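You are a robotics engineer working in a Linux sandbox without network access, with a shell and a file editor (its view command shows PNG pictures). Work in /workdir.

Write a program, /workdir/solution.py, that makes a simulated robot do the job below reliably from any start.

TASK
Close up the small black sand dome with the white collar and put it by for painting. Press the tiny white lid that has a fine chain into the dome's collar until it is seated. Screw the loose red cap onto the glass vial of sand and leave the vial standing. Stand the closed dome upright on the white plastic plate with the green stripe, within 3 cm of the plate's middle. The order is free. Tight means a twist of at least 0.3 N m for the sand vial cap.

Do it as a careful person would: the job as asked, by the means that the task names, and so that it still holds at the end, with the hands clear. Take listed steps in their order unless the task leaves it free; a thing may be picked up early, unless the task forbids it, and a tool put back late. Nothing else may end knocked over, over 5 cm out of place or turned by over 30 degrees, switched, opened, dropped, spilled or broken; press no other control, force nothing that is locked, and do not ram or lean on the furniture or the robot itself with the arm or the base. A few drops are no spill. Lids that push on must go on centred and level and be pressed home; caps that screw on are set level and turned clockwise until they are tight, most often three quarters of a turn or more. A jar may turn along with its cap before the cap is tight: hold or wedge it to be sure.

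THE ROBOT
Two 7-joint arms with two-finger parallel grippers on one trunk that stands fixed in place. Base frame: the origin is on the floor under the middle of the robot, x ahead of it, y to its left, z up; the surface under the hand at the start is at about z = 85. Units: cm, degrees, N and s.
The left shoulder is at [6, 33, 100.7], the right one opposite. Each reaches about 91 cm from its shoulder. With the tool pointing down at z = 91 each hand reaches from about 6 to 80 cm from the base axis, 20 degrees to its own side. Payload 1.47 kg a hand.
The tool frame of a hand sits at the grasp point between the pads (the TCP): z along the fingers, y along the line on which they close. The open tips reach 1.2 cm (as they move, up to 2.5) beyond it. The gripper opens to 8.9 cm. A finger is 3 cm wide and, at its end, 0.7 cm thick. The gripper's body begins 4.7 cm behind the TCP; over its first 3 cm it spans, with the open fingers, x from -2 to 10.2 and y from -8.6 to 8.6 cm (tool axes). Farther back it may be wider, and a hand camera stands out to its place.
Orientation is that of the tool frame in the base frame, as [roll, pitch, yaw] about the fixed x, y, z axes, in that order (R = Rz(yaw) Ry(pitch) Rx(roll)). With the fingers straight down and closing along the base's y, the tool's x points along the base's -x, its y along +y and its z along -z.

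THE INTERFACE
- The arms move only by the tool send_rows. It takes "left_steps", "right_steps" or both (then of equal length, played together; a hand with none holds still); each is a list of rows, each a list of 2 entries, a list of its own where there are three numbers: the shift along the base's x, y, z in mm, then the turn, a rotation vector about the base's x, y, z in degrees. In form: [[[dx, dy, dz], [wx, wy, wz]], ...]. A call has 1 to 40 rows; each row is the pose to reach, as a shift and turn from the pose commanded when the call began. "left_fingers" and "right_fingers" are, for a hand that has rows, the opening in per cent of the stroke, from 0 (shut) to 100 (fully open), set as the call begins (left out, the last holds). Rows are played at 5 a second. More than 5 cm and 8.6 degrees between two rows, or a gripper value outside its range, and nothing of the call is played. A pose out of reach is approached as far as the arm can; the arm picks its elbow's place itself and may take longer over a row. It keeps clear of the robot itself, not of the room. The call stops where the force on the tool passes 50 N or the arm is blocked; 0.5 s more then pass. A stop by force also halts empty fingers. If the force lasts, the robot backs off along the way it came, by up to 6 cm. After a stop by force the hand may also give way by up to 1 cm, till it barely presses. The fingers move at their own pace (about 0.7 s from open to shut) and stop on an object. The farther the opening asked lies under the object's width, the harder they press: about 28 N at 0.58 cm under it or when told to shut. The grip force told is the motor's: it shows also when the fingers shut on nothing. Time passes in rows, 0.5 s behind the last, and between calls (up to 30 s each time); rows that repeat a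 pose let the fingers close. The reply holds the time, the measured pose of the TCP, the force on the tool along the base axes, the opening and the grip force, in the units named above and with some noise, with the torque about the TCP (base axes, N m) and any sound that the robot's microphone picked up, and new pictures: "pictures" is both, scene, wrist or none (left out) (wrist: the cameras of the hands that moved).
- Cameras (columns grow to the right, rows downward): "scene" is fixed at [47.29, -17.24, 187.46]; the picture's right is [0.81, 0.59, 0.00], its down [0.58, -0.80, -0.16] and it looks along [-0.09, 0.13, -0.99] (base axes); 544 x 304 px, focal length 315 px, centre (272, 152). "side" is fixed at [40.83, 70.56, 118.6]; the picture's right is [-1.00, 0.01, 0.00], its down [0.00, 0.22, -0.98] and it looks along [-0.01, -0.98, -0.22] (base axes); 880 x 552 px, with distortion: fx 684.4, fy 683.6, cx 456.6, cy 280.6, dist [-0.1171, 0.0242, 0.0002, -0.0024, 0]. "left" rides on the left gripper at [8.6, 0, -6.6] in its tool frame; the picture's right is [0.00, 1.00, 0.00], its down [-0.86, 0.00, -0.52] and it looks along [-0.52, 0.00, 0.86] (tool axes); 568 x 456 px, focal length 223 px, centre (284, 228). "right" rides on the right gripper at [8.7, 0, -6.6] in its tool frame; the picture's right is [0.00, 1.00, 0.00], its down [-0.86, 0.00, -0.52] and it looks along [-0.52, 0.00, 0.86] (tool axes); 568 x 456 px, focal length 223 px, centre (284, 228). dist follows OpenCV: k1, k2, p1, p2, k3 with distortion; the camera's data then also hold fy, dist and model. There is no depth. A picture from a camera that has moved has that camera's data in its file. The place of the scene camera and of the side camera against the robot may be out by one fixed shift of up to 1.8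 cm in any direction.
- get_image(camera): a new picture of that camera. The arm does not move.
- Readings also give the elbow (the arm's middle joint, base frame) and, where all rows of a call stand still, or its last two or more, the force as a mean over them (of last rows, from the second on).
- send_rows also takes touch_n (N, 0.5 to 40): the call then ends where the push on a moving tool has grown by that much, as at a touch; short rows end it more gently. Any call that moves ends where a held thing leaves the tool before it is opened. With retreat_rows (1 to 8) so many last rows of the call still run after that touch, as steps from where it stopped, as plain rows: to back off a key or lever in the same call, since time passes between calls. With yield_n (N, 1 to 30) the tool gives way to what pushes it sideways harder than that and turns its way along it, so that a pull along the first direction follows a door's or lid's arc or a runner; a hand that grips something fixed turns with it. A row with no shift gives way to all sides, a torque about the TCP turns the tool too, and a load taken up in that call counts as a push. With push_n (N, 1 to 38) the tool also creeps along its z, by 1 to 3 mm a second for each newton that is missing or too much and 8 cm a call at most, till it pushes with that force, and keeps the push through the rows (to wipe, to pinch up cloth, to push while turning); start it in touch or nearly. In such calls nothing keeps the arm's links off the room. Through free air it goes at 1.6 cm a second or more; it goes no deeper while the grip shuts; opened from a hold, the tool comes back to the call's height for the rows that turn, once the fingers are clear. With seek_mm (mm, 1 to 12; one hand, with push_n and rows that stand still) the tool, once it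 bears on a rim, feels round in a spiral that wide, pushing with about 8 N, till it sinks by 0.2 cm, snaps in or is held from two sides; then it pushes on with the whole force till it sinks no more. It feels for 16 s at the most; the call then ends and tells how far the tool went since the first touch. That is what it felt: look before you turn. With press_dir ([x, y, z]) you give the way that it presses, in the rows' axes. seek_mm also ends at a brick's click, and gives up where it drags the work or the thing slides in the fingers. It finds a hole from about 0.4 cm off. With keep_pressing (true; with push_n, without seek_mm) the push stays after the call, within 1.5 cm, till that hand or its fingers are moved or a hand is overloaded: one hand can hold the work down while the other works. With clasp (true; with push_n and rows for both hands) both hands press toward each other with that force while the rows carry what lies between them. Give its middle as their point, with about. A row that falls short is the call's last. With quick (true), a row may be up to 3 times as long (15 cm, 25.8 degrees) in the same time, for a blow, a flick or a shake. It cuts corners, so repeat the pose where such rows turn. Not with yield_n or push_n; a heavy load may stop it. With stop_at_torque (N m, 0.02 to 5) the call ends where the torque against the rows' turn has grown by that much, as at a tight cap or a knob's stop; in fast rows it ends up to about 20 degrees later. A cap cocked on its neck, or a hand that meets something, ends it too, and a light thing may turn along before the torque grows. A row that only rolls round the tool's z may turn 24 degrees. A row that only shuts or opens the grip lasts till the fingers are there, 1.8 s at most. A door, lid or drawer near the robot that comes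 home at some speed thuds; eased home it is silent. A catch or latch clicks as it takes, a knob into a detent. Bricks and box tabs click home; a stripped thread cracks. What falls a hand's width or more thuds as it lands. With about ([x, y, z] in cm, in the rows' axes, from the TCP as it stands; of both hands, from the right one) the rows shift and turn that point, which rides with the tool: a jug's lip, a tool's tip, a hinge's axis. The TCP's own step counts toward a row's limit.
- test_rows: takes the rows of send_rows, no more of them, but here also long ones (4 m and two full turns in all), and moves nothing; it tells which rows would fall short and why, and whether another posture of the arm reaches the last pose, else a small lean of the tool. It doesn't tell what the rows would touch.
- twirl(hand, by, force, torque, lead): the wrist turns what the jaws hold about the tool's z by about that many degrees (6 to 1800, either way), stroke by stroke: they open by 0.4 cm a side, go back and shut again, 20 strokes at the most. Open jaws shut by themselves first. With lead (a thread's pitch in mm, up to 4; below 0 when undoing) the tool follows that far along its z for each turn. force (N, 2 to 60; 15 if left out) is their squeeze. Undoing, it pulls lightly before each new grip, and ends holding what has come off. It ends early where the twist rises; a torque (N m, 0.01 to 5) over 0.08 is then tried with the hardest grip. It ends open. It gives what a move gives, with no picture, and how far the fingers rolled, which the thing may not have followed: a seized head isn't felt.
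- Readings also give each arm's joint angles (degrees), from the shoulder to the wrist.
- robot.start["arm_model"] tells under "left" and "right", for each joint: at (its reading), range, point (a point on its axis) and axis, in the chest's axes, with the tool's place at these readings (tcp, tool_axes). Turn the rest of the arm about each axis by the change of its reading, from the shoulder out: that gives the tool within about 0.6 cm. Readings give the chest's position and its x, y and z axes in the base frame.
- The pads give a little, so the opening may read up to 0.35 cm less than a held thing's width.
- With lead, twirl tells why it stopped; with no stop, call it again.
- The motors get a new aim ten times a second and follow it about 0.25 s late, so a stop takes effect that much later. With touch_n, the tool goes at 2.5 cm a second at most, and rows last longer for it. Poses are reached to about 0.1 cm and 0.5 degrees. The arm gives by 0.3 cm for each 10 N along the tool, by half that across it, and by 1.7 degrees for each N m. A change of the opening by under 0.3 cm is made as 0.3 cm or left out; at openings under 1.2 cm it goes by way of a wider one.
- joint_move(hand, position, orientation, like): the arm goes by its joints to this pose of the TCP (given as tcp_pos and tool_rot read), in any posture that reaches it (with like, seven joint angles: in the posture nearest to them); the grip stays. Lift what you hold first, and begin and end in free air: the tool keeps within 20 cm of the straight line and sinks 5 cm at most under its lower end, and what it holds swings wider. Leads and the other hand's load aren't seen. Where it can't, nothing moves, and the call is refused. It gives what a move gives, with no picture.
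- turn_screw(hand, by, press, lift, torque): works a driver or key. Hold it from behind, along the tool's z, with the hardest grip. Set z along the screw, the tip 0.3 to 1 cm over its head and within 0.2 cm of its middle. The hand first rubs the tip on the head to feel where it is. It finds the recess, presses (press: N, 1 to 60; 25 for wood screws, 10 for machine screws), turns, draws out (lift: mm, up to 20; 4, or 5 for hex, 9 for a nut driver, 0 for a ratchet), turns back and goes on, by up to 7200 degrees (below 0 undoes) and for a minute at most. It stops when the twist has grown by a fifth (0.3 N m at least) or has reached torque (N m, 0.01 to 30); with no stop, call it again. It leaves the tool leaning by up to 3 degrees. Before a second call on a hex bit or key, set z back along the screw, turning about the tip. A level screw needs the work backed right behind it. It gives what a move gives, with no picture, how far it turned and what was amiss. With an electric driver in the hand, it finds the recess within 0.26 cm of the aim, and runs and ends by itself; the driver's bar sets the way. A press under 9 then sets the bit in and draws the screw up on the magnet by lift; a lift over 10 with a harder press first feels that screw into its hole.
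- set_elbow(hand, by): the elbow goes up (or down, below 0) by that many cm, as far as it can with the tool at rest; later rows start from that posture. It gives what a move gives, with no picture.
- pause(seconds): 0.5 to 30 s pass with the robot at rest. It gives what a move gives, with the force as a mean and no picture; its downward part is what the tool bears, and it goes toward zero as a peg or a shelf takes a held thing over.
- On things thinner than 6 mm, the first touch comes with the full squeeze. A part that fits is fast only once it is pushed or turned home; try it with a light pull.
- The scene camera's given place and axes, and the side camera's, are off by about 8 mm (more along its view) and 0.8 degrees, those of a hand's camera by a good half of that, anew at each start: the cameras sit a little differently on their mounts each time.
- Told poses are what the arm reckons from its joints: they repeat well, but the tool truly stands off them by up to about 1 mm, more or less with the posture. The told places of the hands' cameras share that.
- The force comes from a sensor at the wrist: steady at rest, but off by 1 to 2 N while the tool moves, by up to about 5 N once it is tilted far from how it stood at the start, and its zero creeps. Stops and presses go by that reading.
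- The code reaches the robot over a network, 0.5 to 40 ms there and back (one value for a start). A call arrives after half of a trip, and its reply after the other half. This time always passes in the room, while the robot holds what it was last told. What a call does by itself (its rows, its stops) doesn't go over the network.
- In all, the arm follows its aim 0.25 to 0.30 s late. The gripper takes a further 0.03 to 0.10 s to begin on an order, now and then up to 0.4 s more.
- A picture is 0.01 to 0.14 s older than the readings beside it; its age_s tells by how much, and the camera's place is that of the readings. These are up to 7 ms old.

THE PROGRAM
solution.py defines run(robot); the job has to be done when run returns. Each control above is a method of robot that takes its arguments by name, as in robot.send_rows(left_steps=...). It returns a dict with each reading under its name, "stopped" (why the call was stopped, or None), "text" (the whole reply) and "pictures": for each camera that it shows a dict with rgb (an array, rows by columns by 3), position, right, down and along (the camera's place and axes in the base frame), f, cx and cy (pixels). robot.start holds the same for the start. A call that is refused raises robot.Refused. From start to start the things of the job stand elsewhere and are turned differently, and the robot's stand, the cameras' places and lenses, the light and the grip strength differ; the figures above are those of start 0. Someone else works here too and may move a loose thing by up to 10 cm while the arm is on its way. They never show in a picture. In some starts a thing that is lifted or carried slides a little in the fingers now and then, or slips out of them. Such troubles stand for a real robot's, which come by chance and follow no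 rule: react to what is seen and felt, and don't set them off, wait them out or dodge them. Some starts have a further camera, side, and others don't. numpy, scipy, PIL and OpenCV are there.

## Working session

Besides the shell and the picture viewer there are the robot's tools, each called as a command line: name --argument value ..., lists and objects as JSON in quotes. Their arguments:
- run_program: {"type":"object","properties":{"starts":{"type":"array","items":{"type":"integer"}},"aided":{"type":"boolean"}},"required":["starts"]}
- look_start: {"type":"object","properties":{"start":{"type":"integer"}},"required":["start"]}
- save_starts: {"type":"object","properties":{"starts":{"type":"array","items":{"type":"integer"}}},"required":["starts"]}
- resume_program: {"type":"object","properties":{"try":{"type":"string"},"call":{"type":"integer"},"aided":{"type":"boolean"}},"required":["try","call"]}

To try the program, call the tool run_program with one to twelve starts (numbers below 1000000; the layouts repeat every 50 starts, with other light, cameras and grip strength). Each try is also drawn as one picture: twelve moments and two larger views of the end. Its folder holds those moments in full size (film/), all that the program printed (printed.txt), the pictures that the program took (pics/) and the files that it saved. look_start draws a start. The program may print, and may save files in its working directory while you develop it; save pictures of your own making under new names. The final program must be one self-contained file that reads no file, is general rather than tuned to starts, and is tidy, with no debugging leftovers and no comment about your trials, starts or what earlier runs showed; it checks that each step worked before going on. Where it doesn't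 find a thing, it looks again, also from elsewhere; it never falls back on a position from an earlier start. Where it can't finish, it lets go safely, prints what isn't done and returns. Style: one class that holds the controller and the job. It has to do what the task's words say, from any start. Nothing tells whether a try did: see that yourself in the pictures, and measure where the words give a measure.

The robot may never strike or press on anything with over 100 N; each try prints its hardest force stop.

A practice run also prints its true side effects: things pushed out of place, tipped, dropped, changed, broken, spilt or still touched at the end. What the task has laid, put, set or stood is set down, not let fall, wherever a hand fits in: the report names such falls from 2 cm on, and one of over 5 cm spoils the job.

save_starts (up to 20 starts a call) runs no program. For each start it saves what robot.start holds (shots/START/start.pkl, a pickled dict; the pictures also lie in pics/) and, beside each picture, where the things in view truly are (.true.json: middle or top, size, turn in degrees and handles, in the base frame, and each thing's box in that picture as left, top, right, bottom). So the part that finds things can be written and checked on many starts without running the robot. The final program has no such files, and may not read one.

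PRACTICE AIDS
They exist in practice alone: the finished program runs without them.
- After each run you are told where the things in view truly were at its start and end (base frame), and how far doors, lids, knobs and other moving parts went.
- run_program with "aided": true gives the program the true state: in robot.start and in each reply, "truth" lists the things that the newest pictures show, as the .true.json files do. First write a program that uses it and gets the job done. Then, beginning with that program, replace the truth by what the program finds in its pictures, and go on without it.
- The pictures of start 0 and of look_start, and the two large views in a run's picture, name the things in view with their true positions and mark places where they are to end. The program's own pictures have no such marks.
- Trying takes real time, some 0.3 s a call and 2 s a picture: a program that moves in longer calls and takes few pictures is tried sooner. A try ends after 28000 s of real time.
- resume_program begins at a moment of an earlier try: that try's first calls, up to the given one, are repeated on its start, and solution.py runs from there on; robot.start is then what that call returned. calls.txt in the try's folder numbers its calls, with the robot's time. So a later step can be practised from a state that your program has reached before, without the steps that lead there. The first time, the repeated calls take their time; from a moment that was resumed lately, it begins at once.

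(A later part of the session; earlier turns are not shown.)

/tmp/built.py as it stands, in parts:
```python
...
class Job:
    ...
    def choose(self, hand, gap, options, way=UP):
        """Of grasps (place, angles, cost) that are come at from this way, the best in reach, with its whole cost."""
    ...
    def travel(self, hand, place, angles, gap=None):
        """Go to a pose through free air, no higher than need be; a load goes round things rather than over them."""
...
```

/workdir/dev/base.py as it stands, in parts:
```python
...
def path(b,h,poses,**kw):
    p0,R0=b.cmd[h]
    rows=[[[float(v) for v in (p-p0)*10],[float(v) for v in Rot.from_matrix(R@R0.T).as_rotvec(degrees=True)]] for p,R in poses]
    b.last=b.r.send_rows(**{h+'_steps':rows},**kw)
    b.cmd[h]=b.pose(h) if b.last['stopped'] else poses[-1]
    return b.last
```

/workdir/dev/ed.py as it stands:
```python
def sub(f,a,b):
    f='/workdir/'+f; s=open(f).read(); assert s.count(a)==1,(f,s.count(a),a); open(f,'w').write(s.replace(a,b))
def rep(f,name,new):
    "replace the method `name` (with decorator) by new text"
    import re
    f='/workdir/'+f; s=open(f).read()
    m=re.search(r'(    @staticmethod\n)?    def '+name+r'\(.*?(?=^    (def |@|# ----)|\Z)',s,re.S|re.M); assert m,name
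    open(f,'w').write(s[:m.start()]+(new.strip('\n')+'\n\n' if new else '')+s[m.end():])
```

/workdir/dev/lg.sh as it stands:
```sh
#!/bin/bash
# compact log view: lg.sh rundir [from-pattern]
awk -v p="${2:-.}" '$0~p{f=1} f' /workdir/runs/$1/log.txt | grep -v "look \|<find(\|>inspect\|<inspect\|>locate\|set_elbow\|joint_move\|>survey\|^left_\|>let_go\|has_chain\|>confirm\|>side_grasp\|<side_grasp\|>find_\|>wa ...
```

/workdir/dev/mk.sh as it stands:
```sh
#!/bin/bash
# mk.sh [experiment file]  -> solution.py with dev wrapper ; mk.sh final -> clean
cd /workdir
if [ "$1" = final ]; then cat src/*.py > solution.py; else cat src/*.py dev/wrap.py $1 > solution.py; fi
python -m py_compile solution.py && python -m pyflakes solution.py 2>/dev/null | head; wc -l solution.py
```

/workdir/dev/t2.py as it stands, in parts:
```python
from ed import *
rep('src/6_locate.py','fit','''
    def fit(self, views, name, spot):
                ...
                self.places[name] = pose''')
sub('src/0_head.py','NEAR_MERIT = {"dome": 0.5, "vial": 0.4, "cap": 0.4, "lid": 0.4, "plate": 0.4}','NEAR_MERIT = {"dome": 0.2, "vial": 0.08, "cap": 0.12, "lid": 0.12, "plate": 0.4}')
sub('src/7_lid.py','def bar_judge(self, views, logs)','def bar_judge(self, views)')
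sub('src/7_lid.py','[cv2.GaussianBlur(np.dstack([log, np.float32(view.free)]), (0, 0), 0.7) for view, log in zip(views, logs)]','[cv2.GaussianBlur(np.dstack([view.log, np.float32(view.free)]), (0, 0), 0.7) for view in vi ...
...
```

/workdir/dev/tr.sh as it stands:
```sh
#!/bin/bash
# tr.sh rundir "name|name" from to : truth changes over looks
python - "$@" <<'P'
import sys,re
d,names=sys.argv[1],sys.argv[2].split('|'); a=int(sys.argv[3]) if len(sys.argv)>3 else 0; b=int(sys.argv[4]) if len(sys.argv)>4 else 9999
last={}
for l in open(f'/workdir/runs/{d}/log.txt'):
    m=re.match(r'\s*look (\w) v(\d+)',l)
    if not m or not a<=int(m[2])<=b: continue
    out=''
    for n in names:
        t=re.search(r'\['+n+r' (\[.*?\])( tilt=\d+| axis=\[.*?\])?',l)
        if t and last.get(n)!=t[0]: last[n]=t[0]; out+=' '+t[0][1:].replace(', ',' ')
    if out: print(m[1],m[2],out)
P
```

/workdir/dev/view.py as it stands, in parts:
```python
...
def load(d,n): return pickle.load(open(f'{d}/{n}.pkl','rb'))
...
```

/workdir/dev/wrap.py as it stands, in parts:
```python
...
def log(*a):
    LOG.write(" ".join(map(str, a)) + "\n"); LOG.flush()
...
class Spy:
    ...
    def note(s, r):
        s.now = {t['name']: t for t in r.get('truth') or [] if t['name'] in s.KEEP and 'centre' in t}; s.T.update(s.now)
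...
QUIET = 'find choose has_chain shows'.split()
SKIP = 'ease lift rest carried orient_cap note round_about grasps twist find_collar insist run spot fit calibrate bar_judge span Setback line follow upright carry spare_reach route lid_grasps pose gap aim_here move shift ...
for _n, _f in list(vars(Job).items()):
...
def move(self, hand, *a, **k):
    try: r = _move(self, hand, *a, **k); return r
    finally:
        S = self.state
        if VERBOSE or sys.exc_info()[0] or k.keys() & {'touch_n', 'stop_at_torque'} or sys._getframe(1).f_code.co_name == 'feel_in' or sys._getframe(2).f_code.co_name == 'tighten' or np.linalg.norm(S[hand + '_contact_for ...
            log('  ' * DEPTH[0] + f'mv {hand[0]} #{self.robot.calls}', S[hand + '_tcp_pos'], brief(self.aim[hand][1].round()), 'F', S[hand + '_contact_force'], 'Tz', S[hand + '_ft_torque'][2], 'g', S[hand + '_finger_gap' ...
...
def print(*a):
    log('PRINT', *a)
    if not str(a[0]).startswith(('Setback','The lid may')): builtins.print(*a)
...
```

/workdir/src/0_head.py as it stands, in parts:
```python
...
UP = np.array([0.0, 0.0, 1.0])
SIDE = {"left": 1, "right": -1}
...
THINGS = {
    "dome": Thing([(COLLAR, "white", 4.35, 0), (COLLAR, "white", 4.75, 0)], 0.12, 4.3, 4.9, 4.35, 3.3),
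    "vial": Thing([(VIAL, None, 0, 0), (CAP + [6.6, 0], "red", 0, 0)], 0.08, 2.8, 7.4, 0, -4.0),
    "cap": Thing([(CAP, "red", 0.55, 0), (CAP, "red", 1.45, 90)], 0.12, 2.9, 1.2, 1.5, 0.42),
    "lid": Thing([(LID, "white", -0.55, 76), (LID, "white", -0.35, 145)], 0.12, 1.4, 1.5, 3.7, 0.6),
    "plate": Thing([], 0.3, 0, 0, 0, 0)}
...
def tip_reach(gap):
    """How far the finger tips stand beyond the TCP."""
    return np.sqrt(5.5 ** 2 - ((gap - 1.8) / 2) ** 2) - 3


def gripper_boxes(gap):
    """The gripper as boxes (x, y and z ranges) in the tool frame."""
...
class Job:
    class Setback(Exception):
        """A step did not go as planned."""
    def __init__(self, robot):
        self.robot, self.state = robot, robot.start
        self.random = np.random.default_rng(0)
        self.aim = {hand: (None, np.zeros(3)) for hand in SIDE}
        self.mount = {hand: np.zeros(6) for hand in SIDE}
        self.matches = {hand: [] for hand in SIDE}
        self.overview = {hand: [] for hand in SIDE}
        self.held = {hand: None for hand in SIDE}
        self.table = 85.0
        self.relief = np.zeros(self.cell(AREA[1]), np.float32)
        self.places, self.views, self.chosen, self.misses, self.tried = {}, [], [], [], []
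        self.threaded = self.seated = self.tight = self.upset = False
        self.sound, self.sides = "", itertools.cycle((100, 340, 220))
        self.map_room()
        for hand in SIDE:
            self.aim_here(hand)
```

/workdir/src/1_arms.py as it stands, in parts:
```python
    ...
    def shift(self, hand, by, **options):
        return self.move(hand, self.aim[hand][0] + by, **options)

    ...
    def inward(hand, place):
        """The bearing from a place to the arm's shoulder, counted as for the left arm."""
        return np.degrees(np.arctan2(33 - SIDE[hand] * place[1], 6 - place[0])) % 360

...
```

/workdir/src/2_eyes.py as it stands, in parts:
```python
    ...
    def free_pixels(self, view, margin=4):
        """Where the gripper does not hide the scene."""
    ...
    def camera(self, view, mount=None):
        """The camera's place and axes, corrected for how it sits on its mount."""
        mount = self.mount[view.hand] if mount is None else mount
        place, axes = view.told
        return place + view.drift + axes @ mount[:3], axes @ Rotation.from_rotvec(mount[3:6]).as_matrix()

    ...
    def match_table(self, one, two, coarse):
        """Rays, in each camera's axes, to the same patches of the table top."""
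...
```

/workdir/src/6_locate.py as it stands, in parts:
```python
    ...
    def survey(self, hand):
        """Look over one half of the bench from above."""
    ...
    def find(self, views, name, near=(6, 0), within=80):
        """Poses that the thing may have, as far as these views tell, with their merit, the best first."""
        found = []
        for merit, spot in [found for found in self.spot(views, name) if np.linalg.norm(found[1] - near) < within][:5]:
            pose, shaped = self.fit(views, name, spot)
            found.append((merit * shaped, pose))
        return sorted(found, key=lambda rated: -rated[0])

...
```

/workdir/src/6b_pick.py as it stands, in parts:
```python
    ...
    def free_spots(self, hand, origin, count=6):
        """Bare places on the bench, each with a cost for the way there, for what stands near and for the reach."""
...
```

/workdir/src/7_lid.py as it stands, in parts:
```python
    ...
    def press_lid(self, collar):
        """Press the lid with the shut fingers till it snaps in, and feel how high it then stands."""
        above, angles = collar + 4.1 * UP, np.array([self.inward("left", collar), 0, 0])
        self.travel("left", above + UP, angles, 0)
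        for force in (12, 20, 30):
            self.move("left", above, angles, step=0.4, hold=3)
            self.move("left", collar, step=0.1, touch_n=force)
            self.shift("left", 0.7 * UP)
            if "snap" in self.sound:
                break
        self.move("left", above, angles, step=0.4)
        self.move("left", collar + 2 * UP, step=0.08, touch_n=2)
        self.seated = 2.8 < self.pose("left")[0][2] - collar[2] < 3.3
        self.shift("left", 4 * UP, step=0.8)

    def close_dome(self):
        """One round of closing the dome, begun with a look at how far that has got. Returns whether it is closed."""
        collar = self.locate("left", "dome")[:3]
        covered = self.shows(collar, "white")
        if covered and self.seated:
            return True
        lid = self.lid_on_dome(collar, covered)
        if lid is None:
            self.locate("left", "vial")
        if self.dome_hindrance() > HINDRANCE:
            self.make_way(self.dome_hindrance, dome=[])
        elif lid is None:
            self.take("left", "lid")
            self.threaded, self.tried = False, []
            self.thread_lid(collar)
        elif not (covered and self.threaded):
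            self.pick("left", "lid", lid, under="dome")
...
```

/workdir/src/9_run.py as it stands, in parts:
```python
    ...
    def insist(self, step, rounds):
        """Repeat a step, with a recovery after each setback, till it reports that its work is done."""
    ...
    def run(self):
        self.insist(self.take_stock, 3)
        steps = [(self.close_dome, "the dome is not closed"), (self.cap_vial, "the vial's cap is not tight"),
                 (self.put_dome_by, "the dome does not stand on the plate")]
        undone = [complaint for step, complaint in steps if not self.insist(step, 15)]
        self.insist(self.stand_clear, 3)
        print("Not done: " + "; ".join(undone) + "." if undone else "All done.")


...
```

```bash
cd /workdir; dev/lg.sh 048_start69 ">close_dome.. #87" 150 | head -44;  dev/tr.sh 048_start69 "lid|dome" 80 280
```

```text
>close_dome() #87 t=248
 <locate = [41.32 9.32 89.44]
 <shows([41.32 9.32 89.44],white) = True
 <lid_on_dome = [41.26 9.63 90.14 190.23 0. ]
 >dome_hindrance() #96 t=266
 <choose(left,2.50,(([41.32 9.32 92.07],[280 0 0],0))) = ([41.32 9.32 92.07],[280 0 0],0.00)
 <choose(right,0,<88>) = ([31.5 5.9 93.09],[-195 0 -55],0.00)
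 <choose(right,0,<24>) = ([37.63 -0.4 93.09],[-145 0 -55],0.00)
 <dome_hindrance = 0.00
 >centre_lid([41.32 9.32 89.44],[41.26 9.63 90.14 190.23 0. ]) #96 t=266
 >pick(left,lid,[41.26 9.63 90.14 190.23 0. ]) #96 t=266
 <choose(left,1.96,grasps) = ([41.26 9.63 92.26],[146. -0. 0.],0.00)
 mv l #98 [41.22, 9.65, 92.69] [146. -0. 0.] F [-0.2, 0.2, 0.2] Tz 0.0 g 1.93 0.1 
 mv l #99 [41.22, 9.66, 92.29] [146. -0. 0.] F [-0.2, 0.0, 0.2] Tz 0.0 g 1.93 0.0 
 holds lid True 1.44 17.1
 >feel_in(left,[41.28 9.35 92.31],0.10) #100 t=281
 mv l #101 [41.25, 9.33, 92.29] [146. -0. 0.] F [-1.1, 0.8, 4.2] Tz -0.01 g 1.44 16.4 
 STOP 102 stopped in row 12 (left hand): the held thing left the tool; the commanded pose is now the measured one
 mv l #102 [41.17, 9.49, 92.1] [146. -0. 0.] F [-0.2, 0.1, 0.2] Tz 0.0 g 1.4 15.0 stop [24 -6 9 131 2 54 -1] [41.2 9.4 92.1 146. -0. 0. ] clock: 287.1
 !feel_in Setback('stopped in row 12 (left hand): the held thing left the tool; the commanded pose is now the measured one') #102
 !centre_lid Setback('stopped in row 12 (left hand): the held thing left the tool; the commanded pose is now the measured one') #102
 !close_dome Setback('stopped in row 12 (left hand): the held thing left the tool; the commanded pose is now the measured one') #102
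PRINT Setback: stopped in row 12 (left hand): the held thing left the tool; the commanded pose is now the measured one
>recover() #102 t=287
 >unwind(right) #102 t=287
 >unwind(left) #104 t=291
>close_dome() #104 t=291
 <locate = [41.36 9.36 89.61]
 <shows([41.36 9.36 89.61],white) = True
 <lid_on_dome = [41.37 9.39 90.1 0.34 0. ]
 >dome_hindrance() #112 t=308
 <choose(left,2.50,(([41.36 9.36 92.07],[280 0 0],0))) = ([41.36 9.36 92.07],[280 0 0],0.00)
 <choose(right,0,<88>) = ([31.54 5.93 93.09],[-195 0 -55],0.00)
 <choose(right,0,<24>) = ([37.67 -0.37 93.09],[-145 0 -55],0.00)
 <dome_hindrance = 0.00
 >press_lid([41.36 9.36 89.61]) #112 t=308
 mv l #115 [41.43, 9.18, 92.89] [146. -0. 0.] F [-0.3, -0.2, 2.3] Tz -0.01 g 0.0 23.2 stop 
 mv l #118 [41.52, 9.24, 92.85] [146. -0. 0.] F [-0.8, 0.4, 2.4] Tz 0.0 g 0.0 22.0 stop 
 mv l #121 [41.73, 8.98, 92.88] [146. -1. 0.] F [-1.3, 0.2, 3.3] Tz -0.01 g 0.0 22.6 stop 
 mv l #124 [41.4, 9.4, 92.91] [146. 0. 0.] F [-0.4, 0.3, 0.7] Tz 0.01 g 0.0 23.0 stop 
<close_dome = False
>close_dome() #125 t=345
 <locate = [41.65 9.39 89.49]
 <shows([41.65 9.39 89.49],white) = True
r 80  lid [41.2 9.6 91.0] tilt=9 dome [41.2 9.3 87.2] tilt=0
l 90  lid [41.1 9.7 89.8] tilt=0 dome [41.3 9.3 87.2] tilt=0
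l 106  lid [41.2 9.4 89.8] tilt=16 dome [41.3 9.4 87.2] tilt=0
l 127  lid [41.5 9.3 89.6] tilt=25 dome [41.6 9.4 87.2] tilt=0
r 263  lid [36.8 -12.2 89.6] tilt=0 dome [36.8 -12.2 87.5] tilt=0
```

```bash
cd /workdir/dev; cat > t.py <<'E'
import glob,pickle,re,numpy as np,os
for d in sorted(glob.glob('/workdir/runs/04[4-8]_start*')):
    if not os.path.exists(d+'/state.pkl'): continue
    s=pickle.load(open(d+'/state.pkl','rb')); L=open(d+'/log.txt').read()
    col=[float(m.split()[2]) for m in re.findall(r'>close_dome.*\n(?:.*\n)*?  <locate = \[(.*?)\]',L)]
    pr=re.findall(r'>press_lid.*\n((?:    .*\n)*)',L)
    ps=[]
    for p in pr:
        z=[float(x) for x in re.findall(r'mv l #\d+ \[.*?, .*?, (.*?)\].*stop',p)]; ps.append((z,'snap' in p))
    print(d[-11:],'T %.2f'%s['table'],'col',col,ps)
E
python t.py
```

```text
/044_start5 T 85.02 col [] []
/045_start5 T 85.02 col [] []
/046_start1 T 85.01 col [89.36, 89.37, 89.33] [([92.38, 92.36], True)]
046_start11 T 84.96 col [89.29, 89.29, 89.27] [([92.41, 92.41], True)]
046_start13 T 85.05 col [89.36, 89.34, 89.32, 89.34, 89.32] [([92.43, 92.45], True)]
046_start14 T 84.95 col [89.28, 89.34, 89.36, 89.41, 89.43, 89.32, 89.3] [([93.04, 93.05, 93.03, 93.06], False), ([92.86, 92.84, 92.83, 92.86], False), ([92.42, 92.43], False)]
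046_start22 T 85.05 col [89.39, 89.44, 89.38] [([92.45, 92.45], True)]
/046_start5 T 85.01 col [89.35, 89.36, 89.6, 89.35] [([92.83, 92.81, 92.8, 92.41], True)]
/047_start5 T 84.97 col [89.31, 89.34, 89.32] [([92.44, 92.44], True)]
047_start54 T 84.95 col [89.33, 89.38, 89.34] [([92.46, 92.46], True)]
047_start56 T 85.18 col [89.49, 89.54, 89.54, 89.58, 89.58, 89.48] [([92.89, 92.89, 92.9, 92.9], False), ([92.88, 92.79, 92.48, 92.44], True)]
047_start57 T 85.13 col [89.48, 89.53, 89.49] [([92.45, 92.43], True)]
047_start58 T 85.03 col [89.36, 89.39, 89.36] [([92.43, 92.45], True)]
047_start59 T 84.95 col [89.29, 89.32, 89.29] [([92.39, 92.41], True)]
047_start60 T 85.03 col [89.37, 89.39, 89.37] [([92.44, 92.44], True)]
047_start62 T 85.08 col [89.38, 89.36, 89.51, 89.35] [([92.79, 92.43, 92.42], True)]
048_start54 T 84.99 col [89.35, 89.37, 89.34] [([92.45, 92.45], True)]
048_start65 T 85.03 col [89.36, 89.38, 89.45, 89.36] [([93.03, 93.06, 93.04, 93.04], False), ([92.4, 92.41], True)]
048_start66 T 85.13 col [89.44, 89.52, 89.45, 89.46] [([92.43, 92.44], True)]
048_start67 T 84.98 col [89.31, 89.37, 89.35] [([92.48, 92.47], True)]
048_start68 T 85.14 col [89.5, 89.54, 89.61, 89.58] [([92.9, 92.94, 92.94, 92.83], False)]
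048_start69 T 85.02 col [89.42, 89.44, 89.61, 89.49] [([92.89, 92.85, 92.88, 92.91], False)]
048_start70 T 85.06 col [89.35, 89.4, 89.34] [([92.43, 92.44], True)]
048_start71 T 84.94 col [89.28, 89.28, 89.26] [([92.43, 92.43], True)]
```

```bash
cd /workdir/dev; cat > t.py <<'E'
from ed import *
rep('src/2_eyes.py','calibrate','''
    def fit_mount(self, hand, matches):
        """Fit a camera's mount, and the table's height until that is felt, so that matched rays meet on the table."""
        def misses(values):
            found = [values[:6] / [3, 3, 3, 0.03, 0.03, 0.03]]
            for one, two, rays1, rays2, cell in matches:
                spots = []
                for view, rays in ((one, rays1), (two, rays2)):
                    place, axes = self.camera(view, values)
                    rays = rays @ axes.T
                    spots.append(place + rays * ((self.table + values[6:].sum() - place[2]) / rays[:, 2:]))
                found.append((spots[0] - spots[1])[:, :2].ravel() / cell)
            return np.concatenate(found)

        values = self.mount[hand] if self.felt else np.append(self.mount[hand], 0)
        for scale in (1, 0.25):
            values = least_squares(misses, values, loss="cauchy", f_scale=scale,
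                                   x_scale=[1, 1, 1, 0.03, 0.03, 0.03, 1][:len(values)]).x
        self.mount[hand], self.table = values[:6], self.table + values[6:].sum()

    def calibrate(self, views, rounds=(1,)):
        """Improve one hand's camera mount with the table top as these views show it, from coarse to fine."""
        hand = views[0].hand
        for coarse in rounds:
            matches = [self.match_table(one, two, coarse) for one, two in itertools.combinations(views, 2)]
            matches = self.matches[hand] + [match for match in matches if match]
            self.fit_mount(hand, matches)
        self.matches[hand] = matches
        for view in views:
            view.free = self.free_pixels(view)
''')
sub('src/0_head.py','''        self.table = 85.0
''','''        self.table, self.rim = 85.0, THINGS["dome"].hang
''')
sub('src/0_head.py','self.threaded = self.seated','self.felt = self.threaded = self.seated')
rep('src/6_locate.py','take_stock','''
    def feel_table(self):
        """Touch a bare spot with the shut fingers, for the table's exact height."""
        skin, spots = self.skin(gripper_boxes(0)), self.free_spots("left", self.places.get("dome", self.aim["left"][0]))
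        place, angles, _ = self.choose("left", 0, [(spot + 3 * UP, np.array([self.inward("left", spot), 0, 0]), cost)
                                                   for spot, cost in spots])
        if place is None:
            raise self.Setback("there is no bare spot to feel the table at")
        self.travel("left", place + 3 * UP, angles, 0)
        if self.move("left", place + 0.5 * UP, step=0.4, touch_n=2) or not self.shift("left", -2.2 * UP, step=0.08, touch_n=2):
            raise self.Setback("the table is not where the pictures show it")
        self.table, self.felt = self.pose("left")[0][2] - tip_reach(0), True
        self.shift("left", 3 * UP, step=0.8)
        for hand in SIDE:
            self.fit_mount(hand, self.matches[hand])
        return True

    def take_stock(self):
        for hand in SIDE:
            self.survey(hand)
        for name in ("dome", "vial", "cap", "plate"):
            for _, pose in self.find(self.overview["left"] + self.overview["right"], name)[:1]:
                self.note(name, pose)
        return True
''')
sub('src/6_locate.py','skin, spots = self.skin(gripper_boxes(0)), self.free_spots(','spots = self.free_spots(')
sub('src/9_run.py','''        self.insist(self.take_stock, 3)
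''','''        self.insist(self.take_stock, 3)
        self.insist(self.feel_table, 3)
''')
sub('src/7_lid.py','''        if covered and self.seated:
            return True
''','''        if covered and self.seated:
            return True
        self.rim = self.rim if covered else collar[2] - self.table
        collar = np.append(collar[:2], self.table + self.rim)
''')
sub('src/7_lid.py','2.8 < self.pose("left")[0][2] - collar[2] < 3.3','2.9 < self.pose("left")[0][2] - collar[2] < 3.25')
E
python t.py; cd ..; sed -i "s/^SKIP = 'ease /SKIP = 'fit_mount ease /" dev/wrap.py
cat > dev/e23.py <<'E'

def main(J):
    global SHOW
    SHOW=('lid','dome')
    J.insist(J.take_stock,1); log('table',J.table,J.mount)
    J.insist(J.feel_table,1); log('table',J.table,J.mount)
    J.threaded=True; J.tried=['centre','press']
    print(J.insist(J.close_dome,6))
E
dev/mk.sh dev/e23.py
```

```text
1397 solution.py
```

resume_program --try "048_start68" --call 123 --aided true

```text
start 68: the program ran to its end; ended at 702 s after 149 calls; force stops 0; side effects: none; picture: runs/049_start68/film.png
truly, at the start (base frame, cm): sand dome middle [40.3, 7.2, 87.2], turned -152.0 degrees; sand vial middle [56.3, -30.1, 88.3], turned -57.0 degrees; styrene plate middle [43.5, -34.0, 85.2], turned -87.0 degrees; brass wire offcut middle [61.0, -3.5, 85.2], turned -88.0 degrees; sand vial cap middle [56.0, -23.0, 85.5], turned -90.0 degrees; ruled memo pad middle [69.7, 13.5, 85.2], turned -128.0 degrees; needle file middle [61.7, 33.5, 85.1], turned -86.0 degrees; red marking pen middle [68.7, 22.6, 85.3], turned 136.0 degrees; pin vice middle [61.7, -15.3, 85.4], turned 84.0 degrees; steam dome middle [74.4, 10.6, 89.4], turned -124.0 degrees; lid chain toggle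 middle [71.9, 15.4, 85.6], turned to -9.2 degrees (shut 0.0, open 110.0); chained dome lid middle [73.6, 16.3, 86.0], turned 19.0 degrees; fine paint brush middle [64.9, -27.4, 85.3], turned 82.0 degrees; small parts bag middle [72.4, 21.4, 85.2]; glue cap middle [77.2, 18.7, 92.0], turned -78.0 degrees
truly, at the end (base frame, cm): sand dome middle [40.8, 6.8, 87.2], turned -149.0 degrees; sand vial middle [56.3, -30.1, 88.3], turned -57.0 degrees; styrene plate middle [43.5, -34.0, 85.2], turned -87.0 degrees; chained dome lid middle [40.8, 6.7, 89.2], turned -160.0 degrees; lid chain toggle middle [40.6, 6.5, 86.4], turned to -110.0 degrees (shut 0.0, open 110.0); brass wire offcut middle [61.0, -3.5, 85.2], turned -88.0 degrees; pin vice middle [61.7, -15.3, 85.4], turned 84.0 degrees; ruled memo pad middle [69.7, 13.5, 85.2], turned -128.0 degrees; sand vial cap middle [56.0, -23.0, 85.5], turned -90.0 degrees; steam dome middle [74.4, 10.6, 89.4], turned -124.0 degrees; red marking pen middle [68.7, 22.6, 85.3], turned 136.0 degrees; needle file middle [61.7, 33.5, 85.1], turned -86.0 degrees; small parts bag middle [72.4, 21.4, 85.2]; glue cap middle [77.2, 18.7, 92.0], turned -78.0 degrees; glue bottle middle [77.2, 18.7, 89.1], turned -78.0 degrees; engine black jar lid middle [75.0, -18.0, 88.8], turned -90.0 degrees
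truly, parts that move: lid chain toggle turns from 0 (shut) to 110 (open) degrees: -9.2 at the start, -110 to 13.5 on the way, -110 at the end; smokebox door turns from 0 (shut) to 100 (open) degrees: 0 at the start, 0 to 0 on the way, 0 at the end; locomotive bell turns from 0 (shut) to 50 (open) degrees: 0 at the start, 0 to 0 on the way, 0 at the end; parts box lid turns from 0 (shut) to 105 (open) degrees: -0 at the start, -0 to -0 on the way, -0 at the end
True
```

```bash
cd /workdir; grep -A1 "^table" runs/049_start68/log.txt | grep "^table"; dev/lg.sh 049_start68 ">feel_table" 130 | grep -v "<choose\|dome_hindrance\|^table" | cut -c1-110 | head -80;  dev/tr.sh 049_start68 "lid" 0 280
```

```text
table 84.9914852780136 {'left': array([-0.02, -0.04, -0.92, -0.  ,  0.01,  0.  ]), 'right': array([ 0.19, -0.31, -0.25, -0.  ,  0.  ,  0.  ])}
table 85.01413601349978 {'left': array([-0.04, -0.08, -0.87, -0.  ,  0.01,  0.  ]), 'right': array([ 0.18, -0.29, -0.27, -0.  ,  0.  ,  0.  ])}
>feel_table() #23 t=395
 >free_spots(left,[40.55 7.07 89.45]) #23 t=395
 <free_spots = (([53. 9. 84.99],-4.53),([53. 6. 84.99],-4.33),([50. 15. 84.99],-4.25),([53. 12. 84.99],-4.10).
 mv l #25 [52.99, 9.02, 88.5] [153. 0. 0.] F [0.1, 0.0, 0.0] Tz 0.01 g 0.0 22.1 
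 mv l #26 [52.99, 9.02, 87.44] [153. -0. -0.] F [0.2, -0.3, 0.2] Tz 0.01 g 0.0 21.9 stop 
<feel_table = True
>close_dome() #27 t=426
 <locate = [40.55 7.05 89.47]
 <shows([40.55 7.05 89.47],white) = True
 <lid_on_dome = [40.51 7.03 89.91 209.89 0. ]
 >pick(left,lid,[40.51 7.03 89.91],dome..) #40 t=451
 mv l #43 [40.52, 6.97, 92.43] [100. -0. 0.] F [0.3, 0.0, -0.1] Tz 0.01 g 1.9 0.0 
 mv l #44 [40.54, 6.97, 92.07] [100. -0. 0.] F [0.2, 0.1, 0.2] Tz 0.01 g 1.9 0.0 
 holds lid True 1.39 16.9
 >thread_lid([40.55 7.05 89.36]) #45 t=468
 >align((<v53>,<v50>,<v54>),[40.55 7.05 89.36]) #54 t=488
 climb ([40.55 7.14 89.32],0.37)
 climb ([40.6 7.33 89.2],0.36)
 climb ([40.44 7.26 89.23],0.40)
 climb ([40.58 6.91 89.15],0.12)
 <align = [40.55 7.05 89.36]
 >stand_lid((<v55>,<v57>,<v58>),[40.55 7.05 89.36]) #58 t=491
 climb ([40.57 6.93 91.22 -302.69 12.71],0.35)
 mv l #60 [40.68, 6.6, 92.62] [280. -9. 9.] F [0.1, 0.1, 0.3] Tz 0.03 g 1.39 16.9 stop 
<close_dome = False
>close_dome() #62 t=500
 <locate = [40.56 7.07 89.48]
 <shows([40.56 7.07 89.48],white) = True
 <lid_on_dome = [40.52 7.12 89.96 26.9 0. ]
 >press_lid([40.56 7.07 89.36]) #71 t=518
 mv l #74 [40.63, 7.04, 92.85] [143. -0. -0.] F [0.1, 0.2, 1.2] Tz 0.01 g 0.0 20.7 stop 
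 mv l #77 [40.6, 7.06, 92.87] [143. 0. 0.] F [0.7, 0.5, 1.2] Tz 0.02 g 0.0 20.6 stop 
 mv l #80 [40.72, 6.82, 92.91] [143. -1. -0.] F [-0.4, 0.4, 3.0] Tz 0.01 g 0.0 21.0 stop 
 mv l #83 [40.66, 7.02, 92.88] [143. -0. -0.] F [0.5, -0.1, 0.4] Tz 0.01 g 0.0 20.3 stop 
<close_dome = False
>close_dome() #84 t=551
 <locate = [40.69 6.89 89.49]
 <shows([40.69 6.89 89.49],white) = True
 <lid_on_dome = [40.65 6.94 89.94 181.27 0. ]
 >pick(left,lid,[40.65 6.94 89.91],dome..) #92 t=567
 mv l #94 [40.64, 6.96, 92.45] [160. -0. 0.] F [0.4, 0.1, -0.1] Tz 0.01 g 1.97 0.0 
 mv l #95 [40.63, 6.98, 92.04] [160. -0. 0.] F [0.5, 0.0, -0.1] Tz 0.01 g 1.97 0.0 
 holds lid True 1.36 18.0
 >thread_lid([40.69 6.89 89.36]) #96 t=582
 >align((<v102>,<v100>,<v103>),[40.69 6.89 89.36]) #103 t=596
 climb ([40.69 6.77 89.34],0.43)
 climb ([40.77 7.02 89.16],0.45)
 climb ([40.48 7. 89.13],0.48)
 climb ([40.68 6.6 89.21],0.06)
 <align = [40.69 6.89 89.36]
 >stand_lid((<v104>,<v106>,<v107>),[40.69 6.89 89.36]) #107 t=599
 climb ([40.64 6.91 91.36 -479.76 29.1 ],0.32)
 mv l #109 [41.17, 8.17, 91.95] [280. 22. -19.] F [0.3, -0.2, 0.6] Tz -0.08 g 1.36 17.5 stop 
<close_dome = False
>close_dome() #111 t=611
 <locate = [40.67 6.74 89.41]
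 <shows([40.67 6.74 89.41],white) = True
 <lid_on_dome = [40.6 7.1 90.11 84.4 0. ]
 >centre_lid([40.67 6.74 89.36],[40.6 7.1 90.11 84.4 0. ]) #120 t=629
 >pick(left,lid,[40.6 7.1 90.11 84.4 0. ]) #120 t=629
 mv l #122 [40.58, 7.12, 92.65] [143. -0. 0.] F [0.1, 0.0, 0.3] Tz 0.01 g 1.97 0.1 
 mv l #123 [40.61, 7.13, 92.23] [143. -0. 0.] F [0.3, -0.1, 0.1] Tz 0.02 g 1.97 0.1 
 holds lid True 1.43 15.9
 >feel_in(left,[40.68 6.76 92.24],0.10) #124 t=643
 mv l #125 [40.67, 6.74, 92.24] [143. -0. 0.] F [-0.6, 0.5, 4.1] Tz 0.01 g 1.43 16.0 
 mv l #126 [40.7, 6.8, 92.25] [143. -0. 0.] F [-0.8, 0.5, 3.9] Tz 0.01 g 1.43 16.0 
 mv l #127 [40.78, 6.66, 92.24] [143. -0. 0.] F [-0.6, 0.3, 4.1] Tz 0.01 g 1.43 15.5 
 mv l #128 [40.64, 6.78, 92.25] [143. -0. 0.] F [-0.6, 0.7, 3.9] Tz 0.01 g 1.43 16.2 
 mv l #129 [40.63, 6.63, 92.23] [143. -0. 0.] F [-0.8, 1.0, 4.2] Tz 0.02 g 1.43 16.4 
 mv l #130 [40.76, 6.86, 92.24] [143. -0. 0.] F [-0.9, 0.8, 4.3] Tz 0.02 g 1.43 16.4 
 mv l #131 [40.78, 6.74, 92.03] [143. -0. 0.] F [0.1, 0.0, -0.1] Tz 0.01 g 1.43 16.0 
 <feel_in = True
 >press_lid([40.67 6.74 89.36]) #134 t=670
 HEARD snap
 mv l #137 [40.78, 6.69, 92.45] [143. 0. -0.] F [-0.2, -0.1, 1.0] Tz 0.02 g 0.0 20.6 stop 
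 mv l #140 [40.61, 6.82, 92.44] [143. 0. -0.] F [0.4, -0.1, 0.7] Tz 0.01 g 0.0 20.7 stop 
<close_dome = False
>close_dome() #141 t=685
 <locate = [40.78 6.64 89.35]
 <shows([40.78 6.64 89.35],white) = True
l 2  lid [40.5 7.1 89.5] tilt=16
r 50  lid [40.6 7.0 91.0] tilt=16
l 65  lid [40.5 7.2 89.7] tilt=33
l 86  lid [40.7 7.0 89.6] tilt=28
r 100  lid [40.7 6.9 91.1] tilt=28
l 114  lid [40.6 7.2 89.8] tilt=0
l 143  lid [40.8 6.7 89.2] tilt=0
```

```bash
cd /workdir; sed -i 's/self.insist(step, 15)/self.insist(step, 20)/' src/9_run.py; dev/mk.sh
```

```text
1389 solution.py
```

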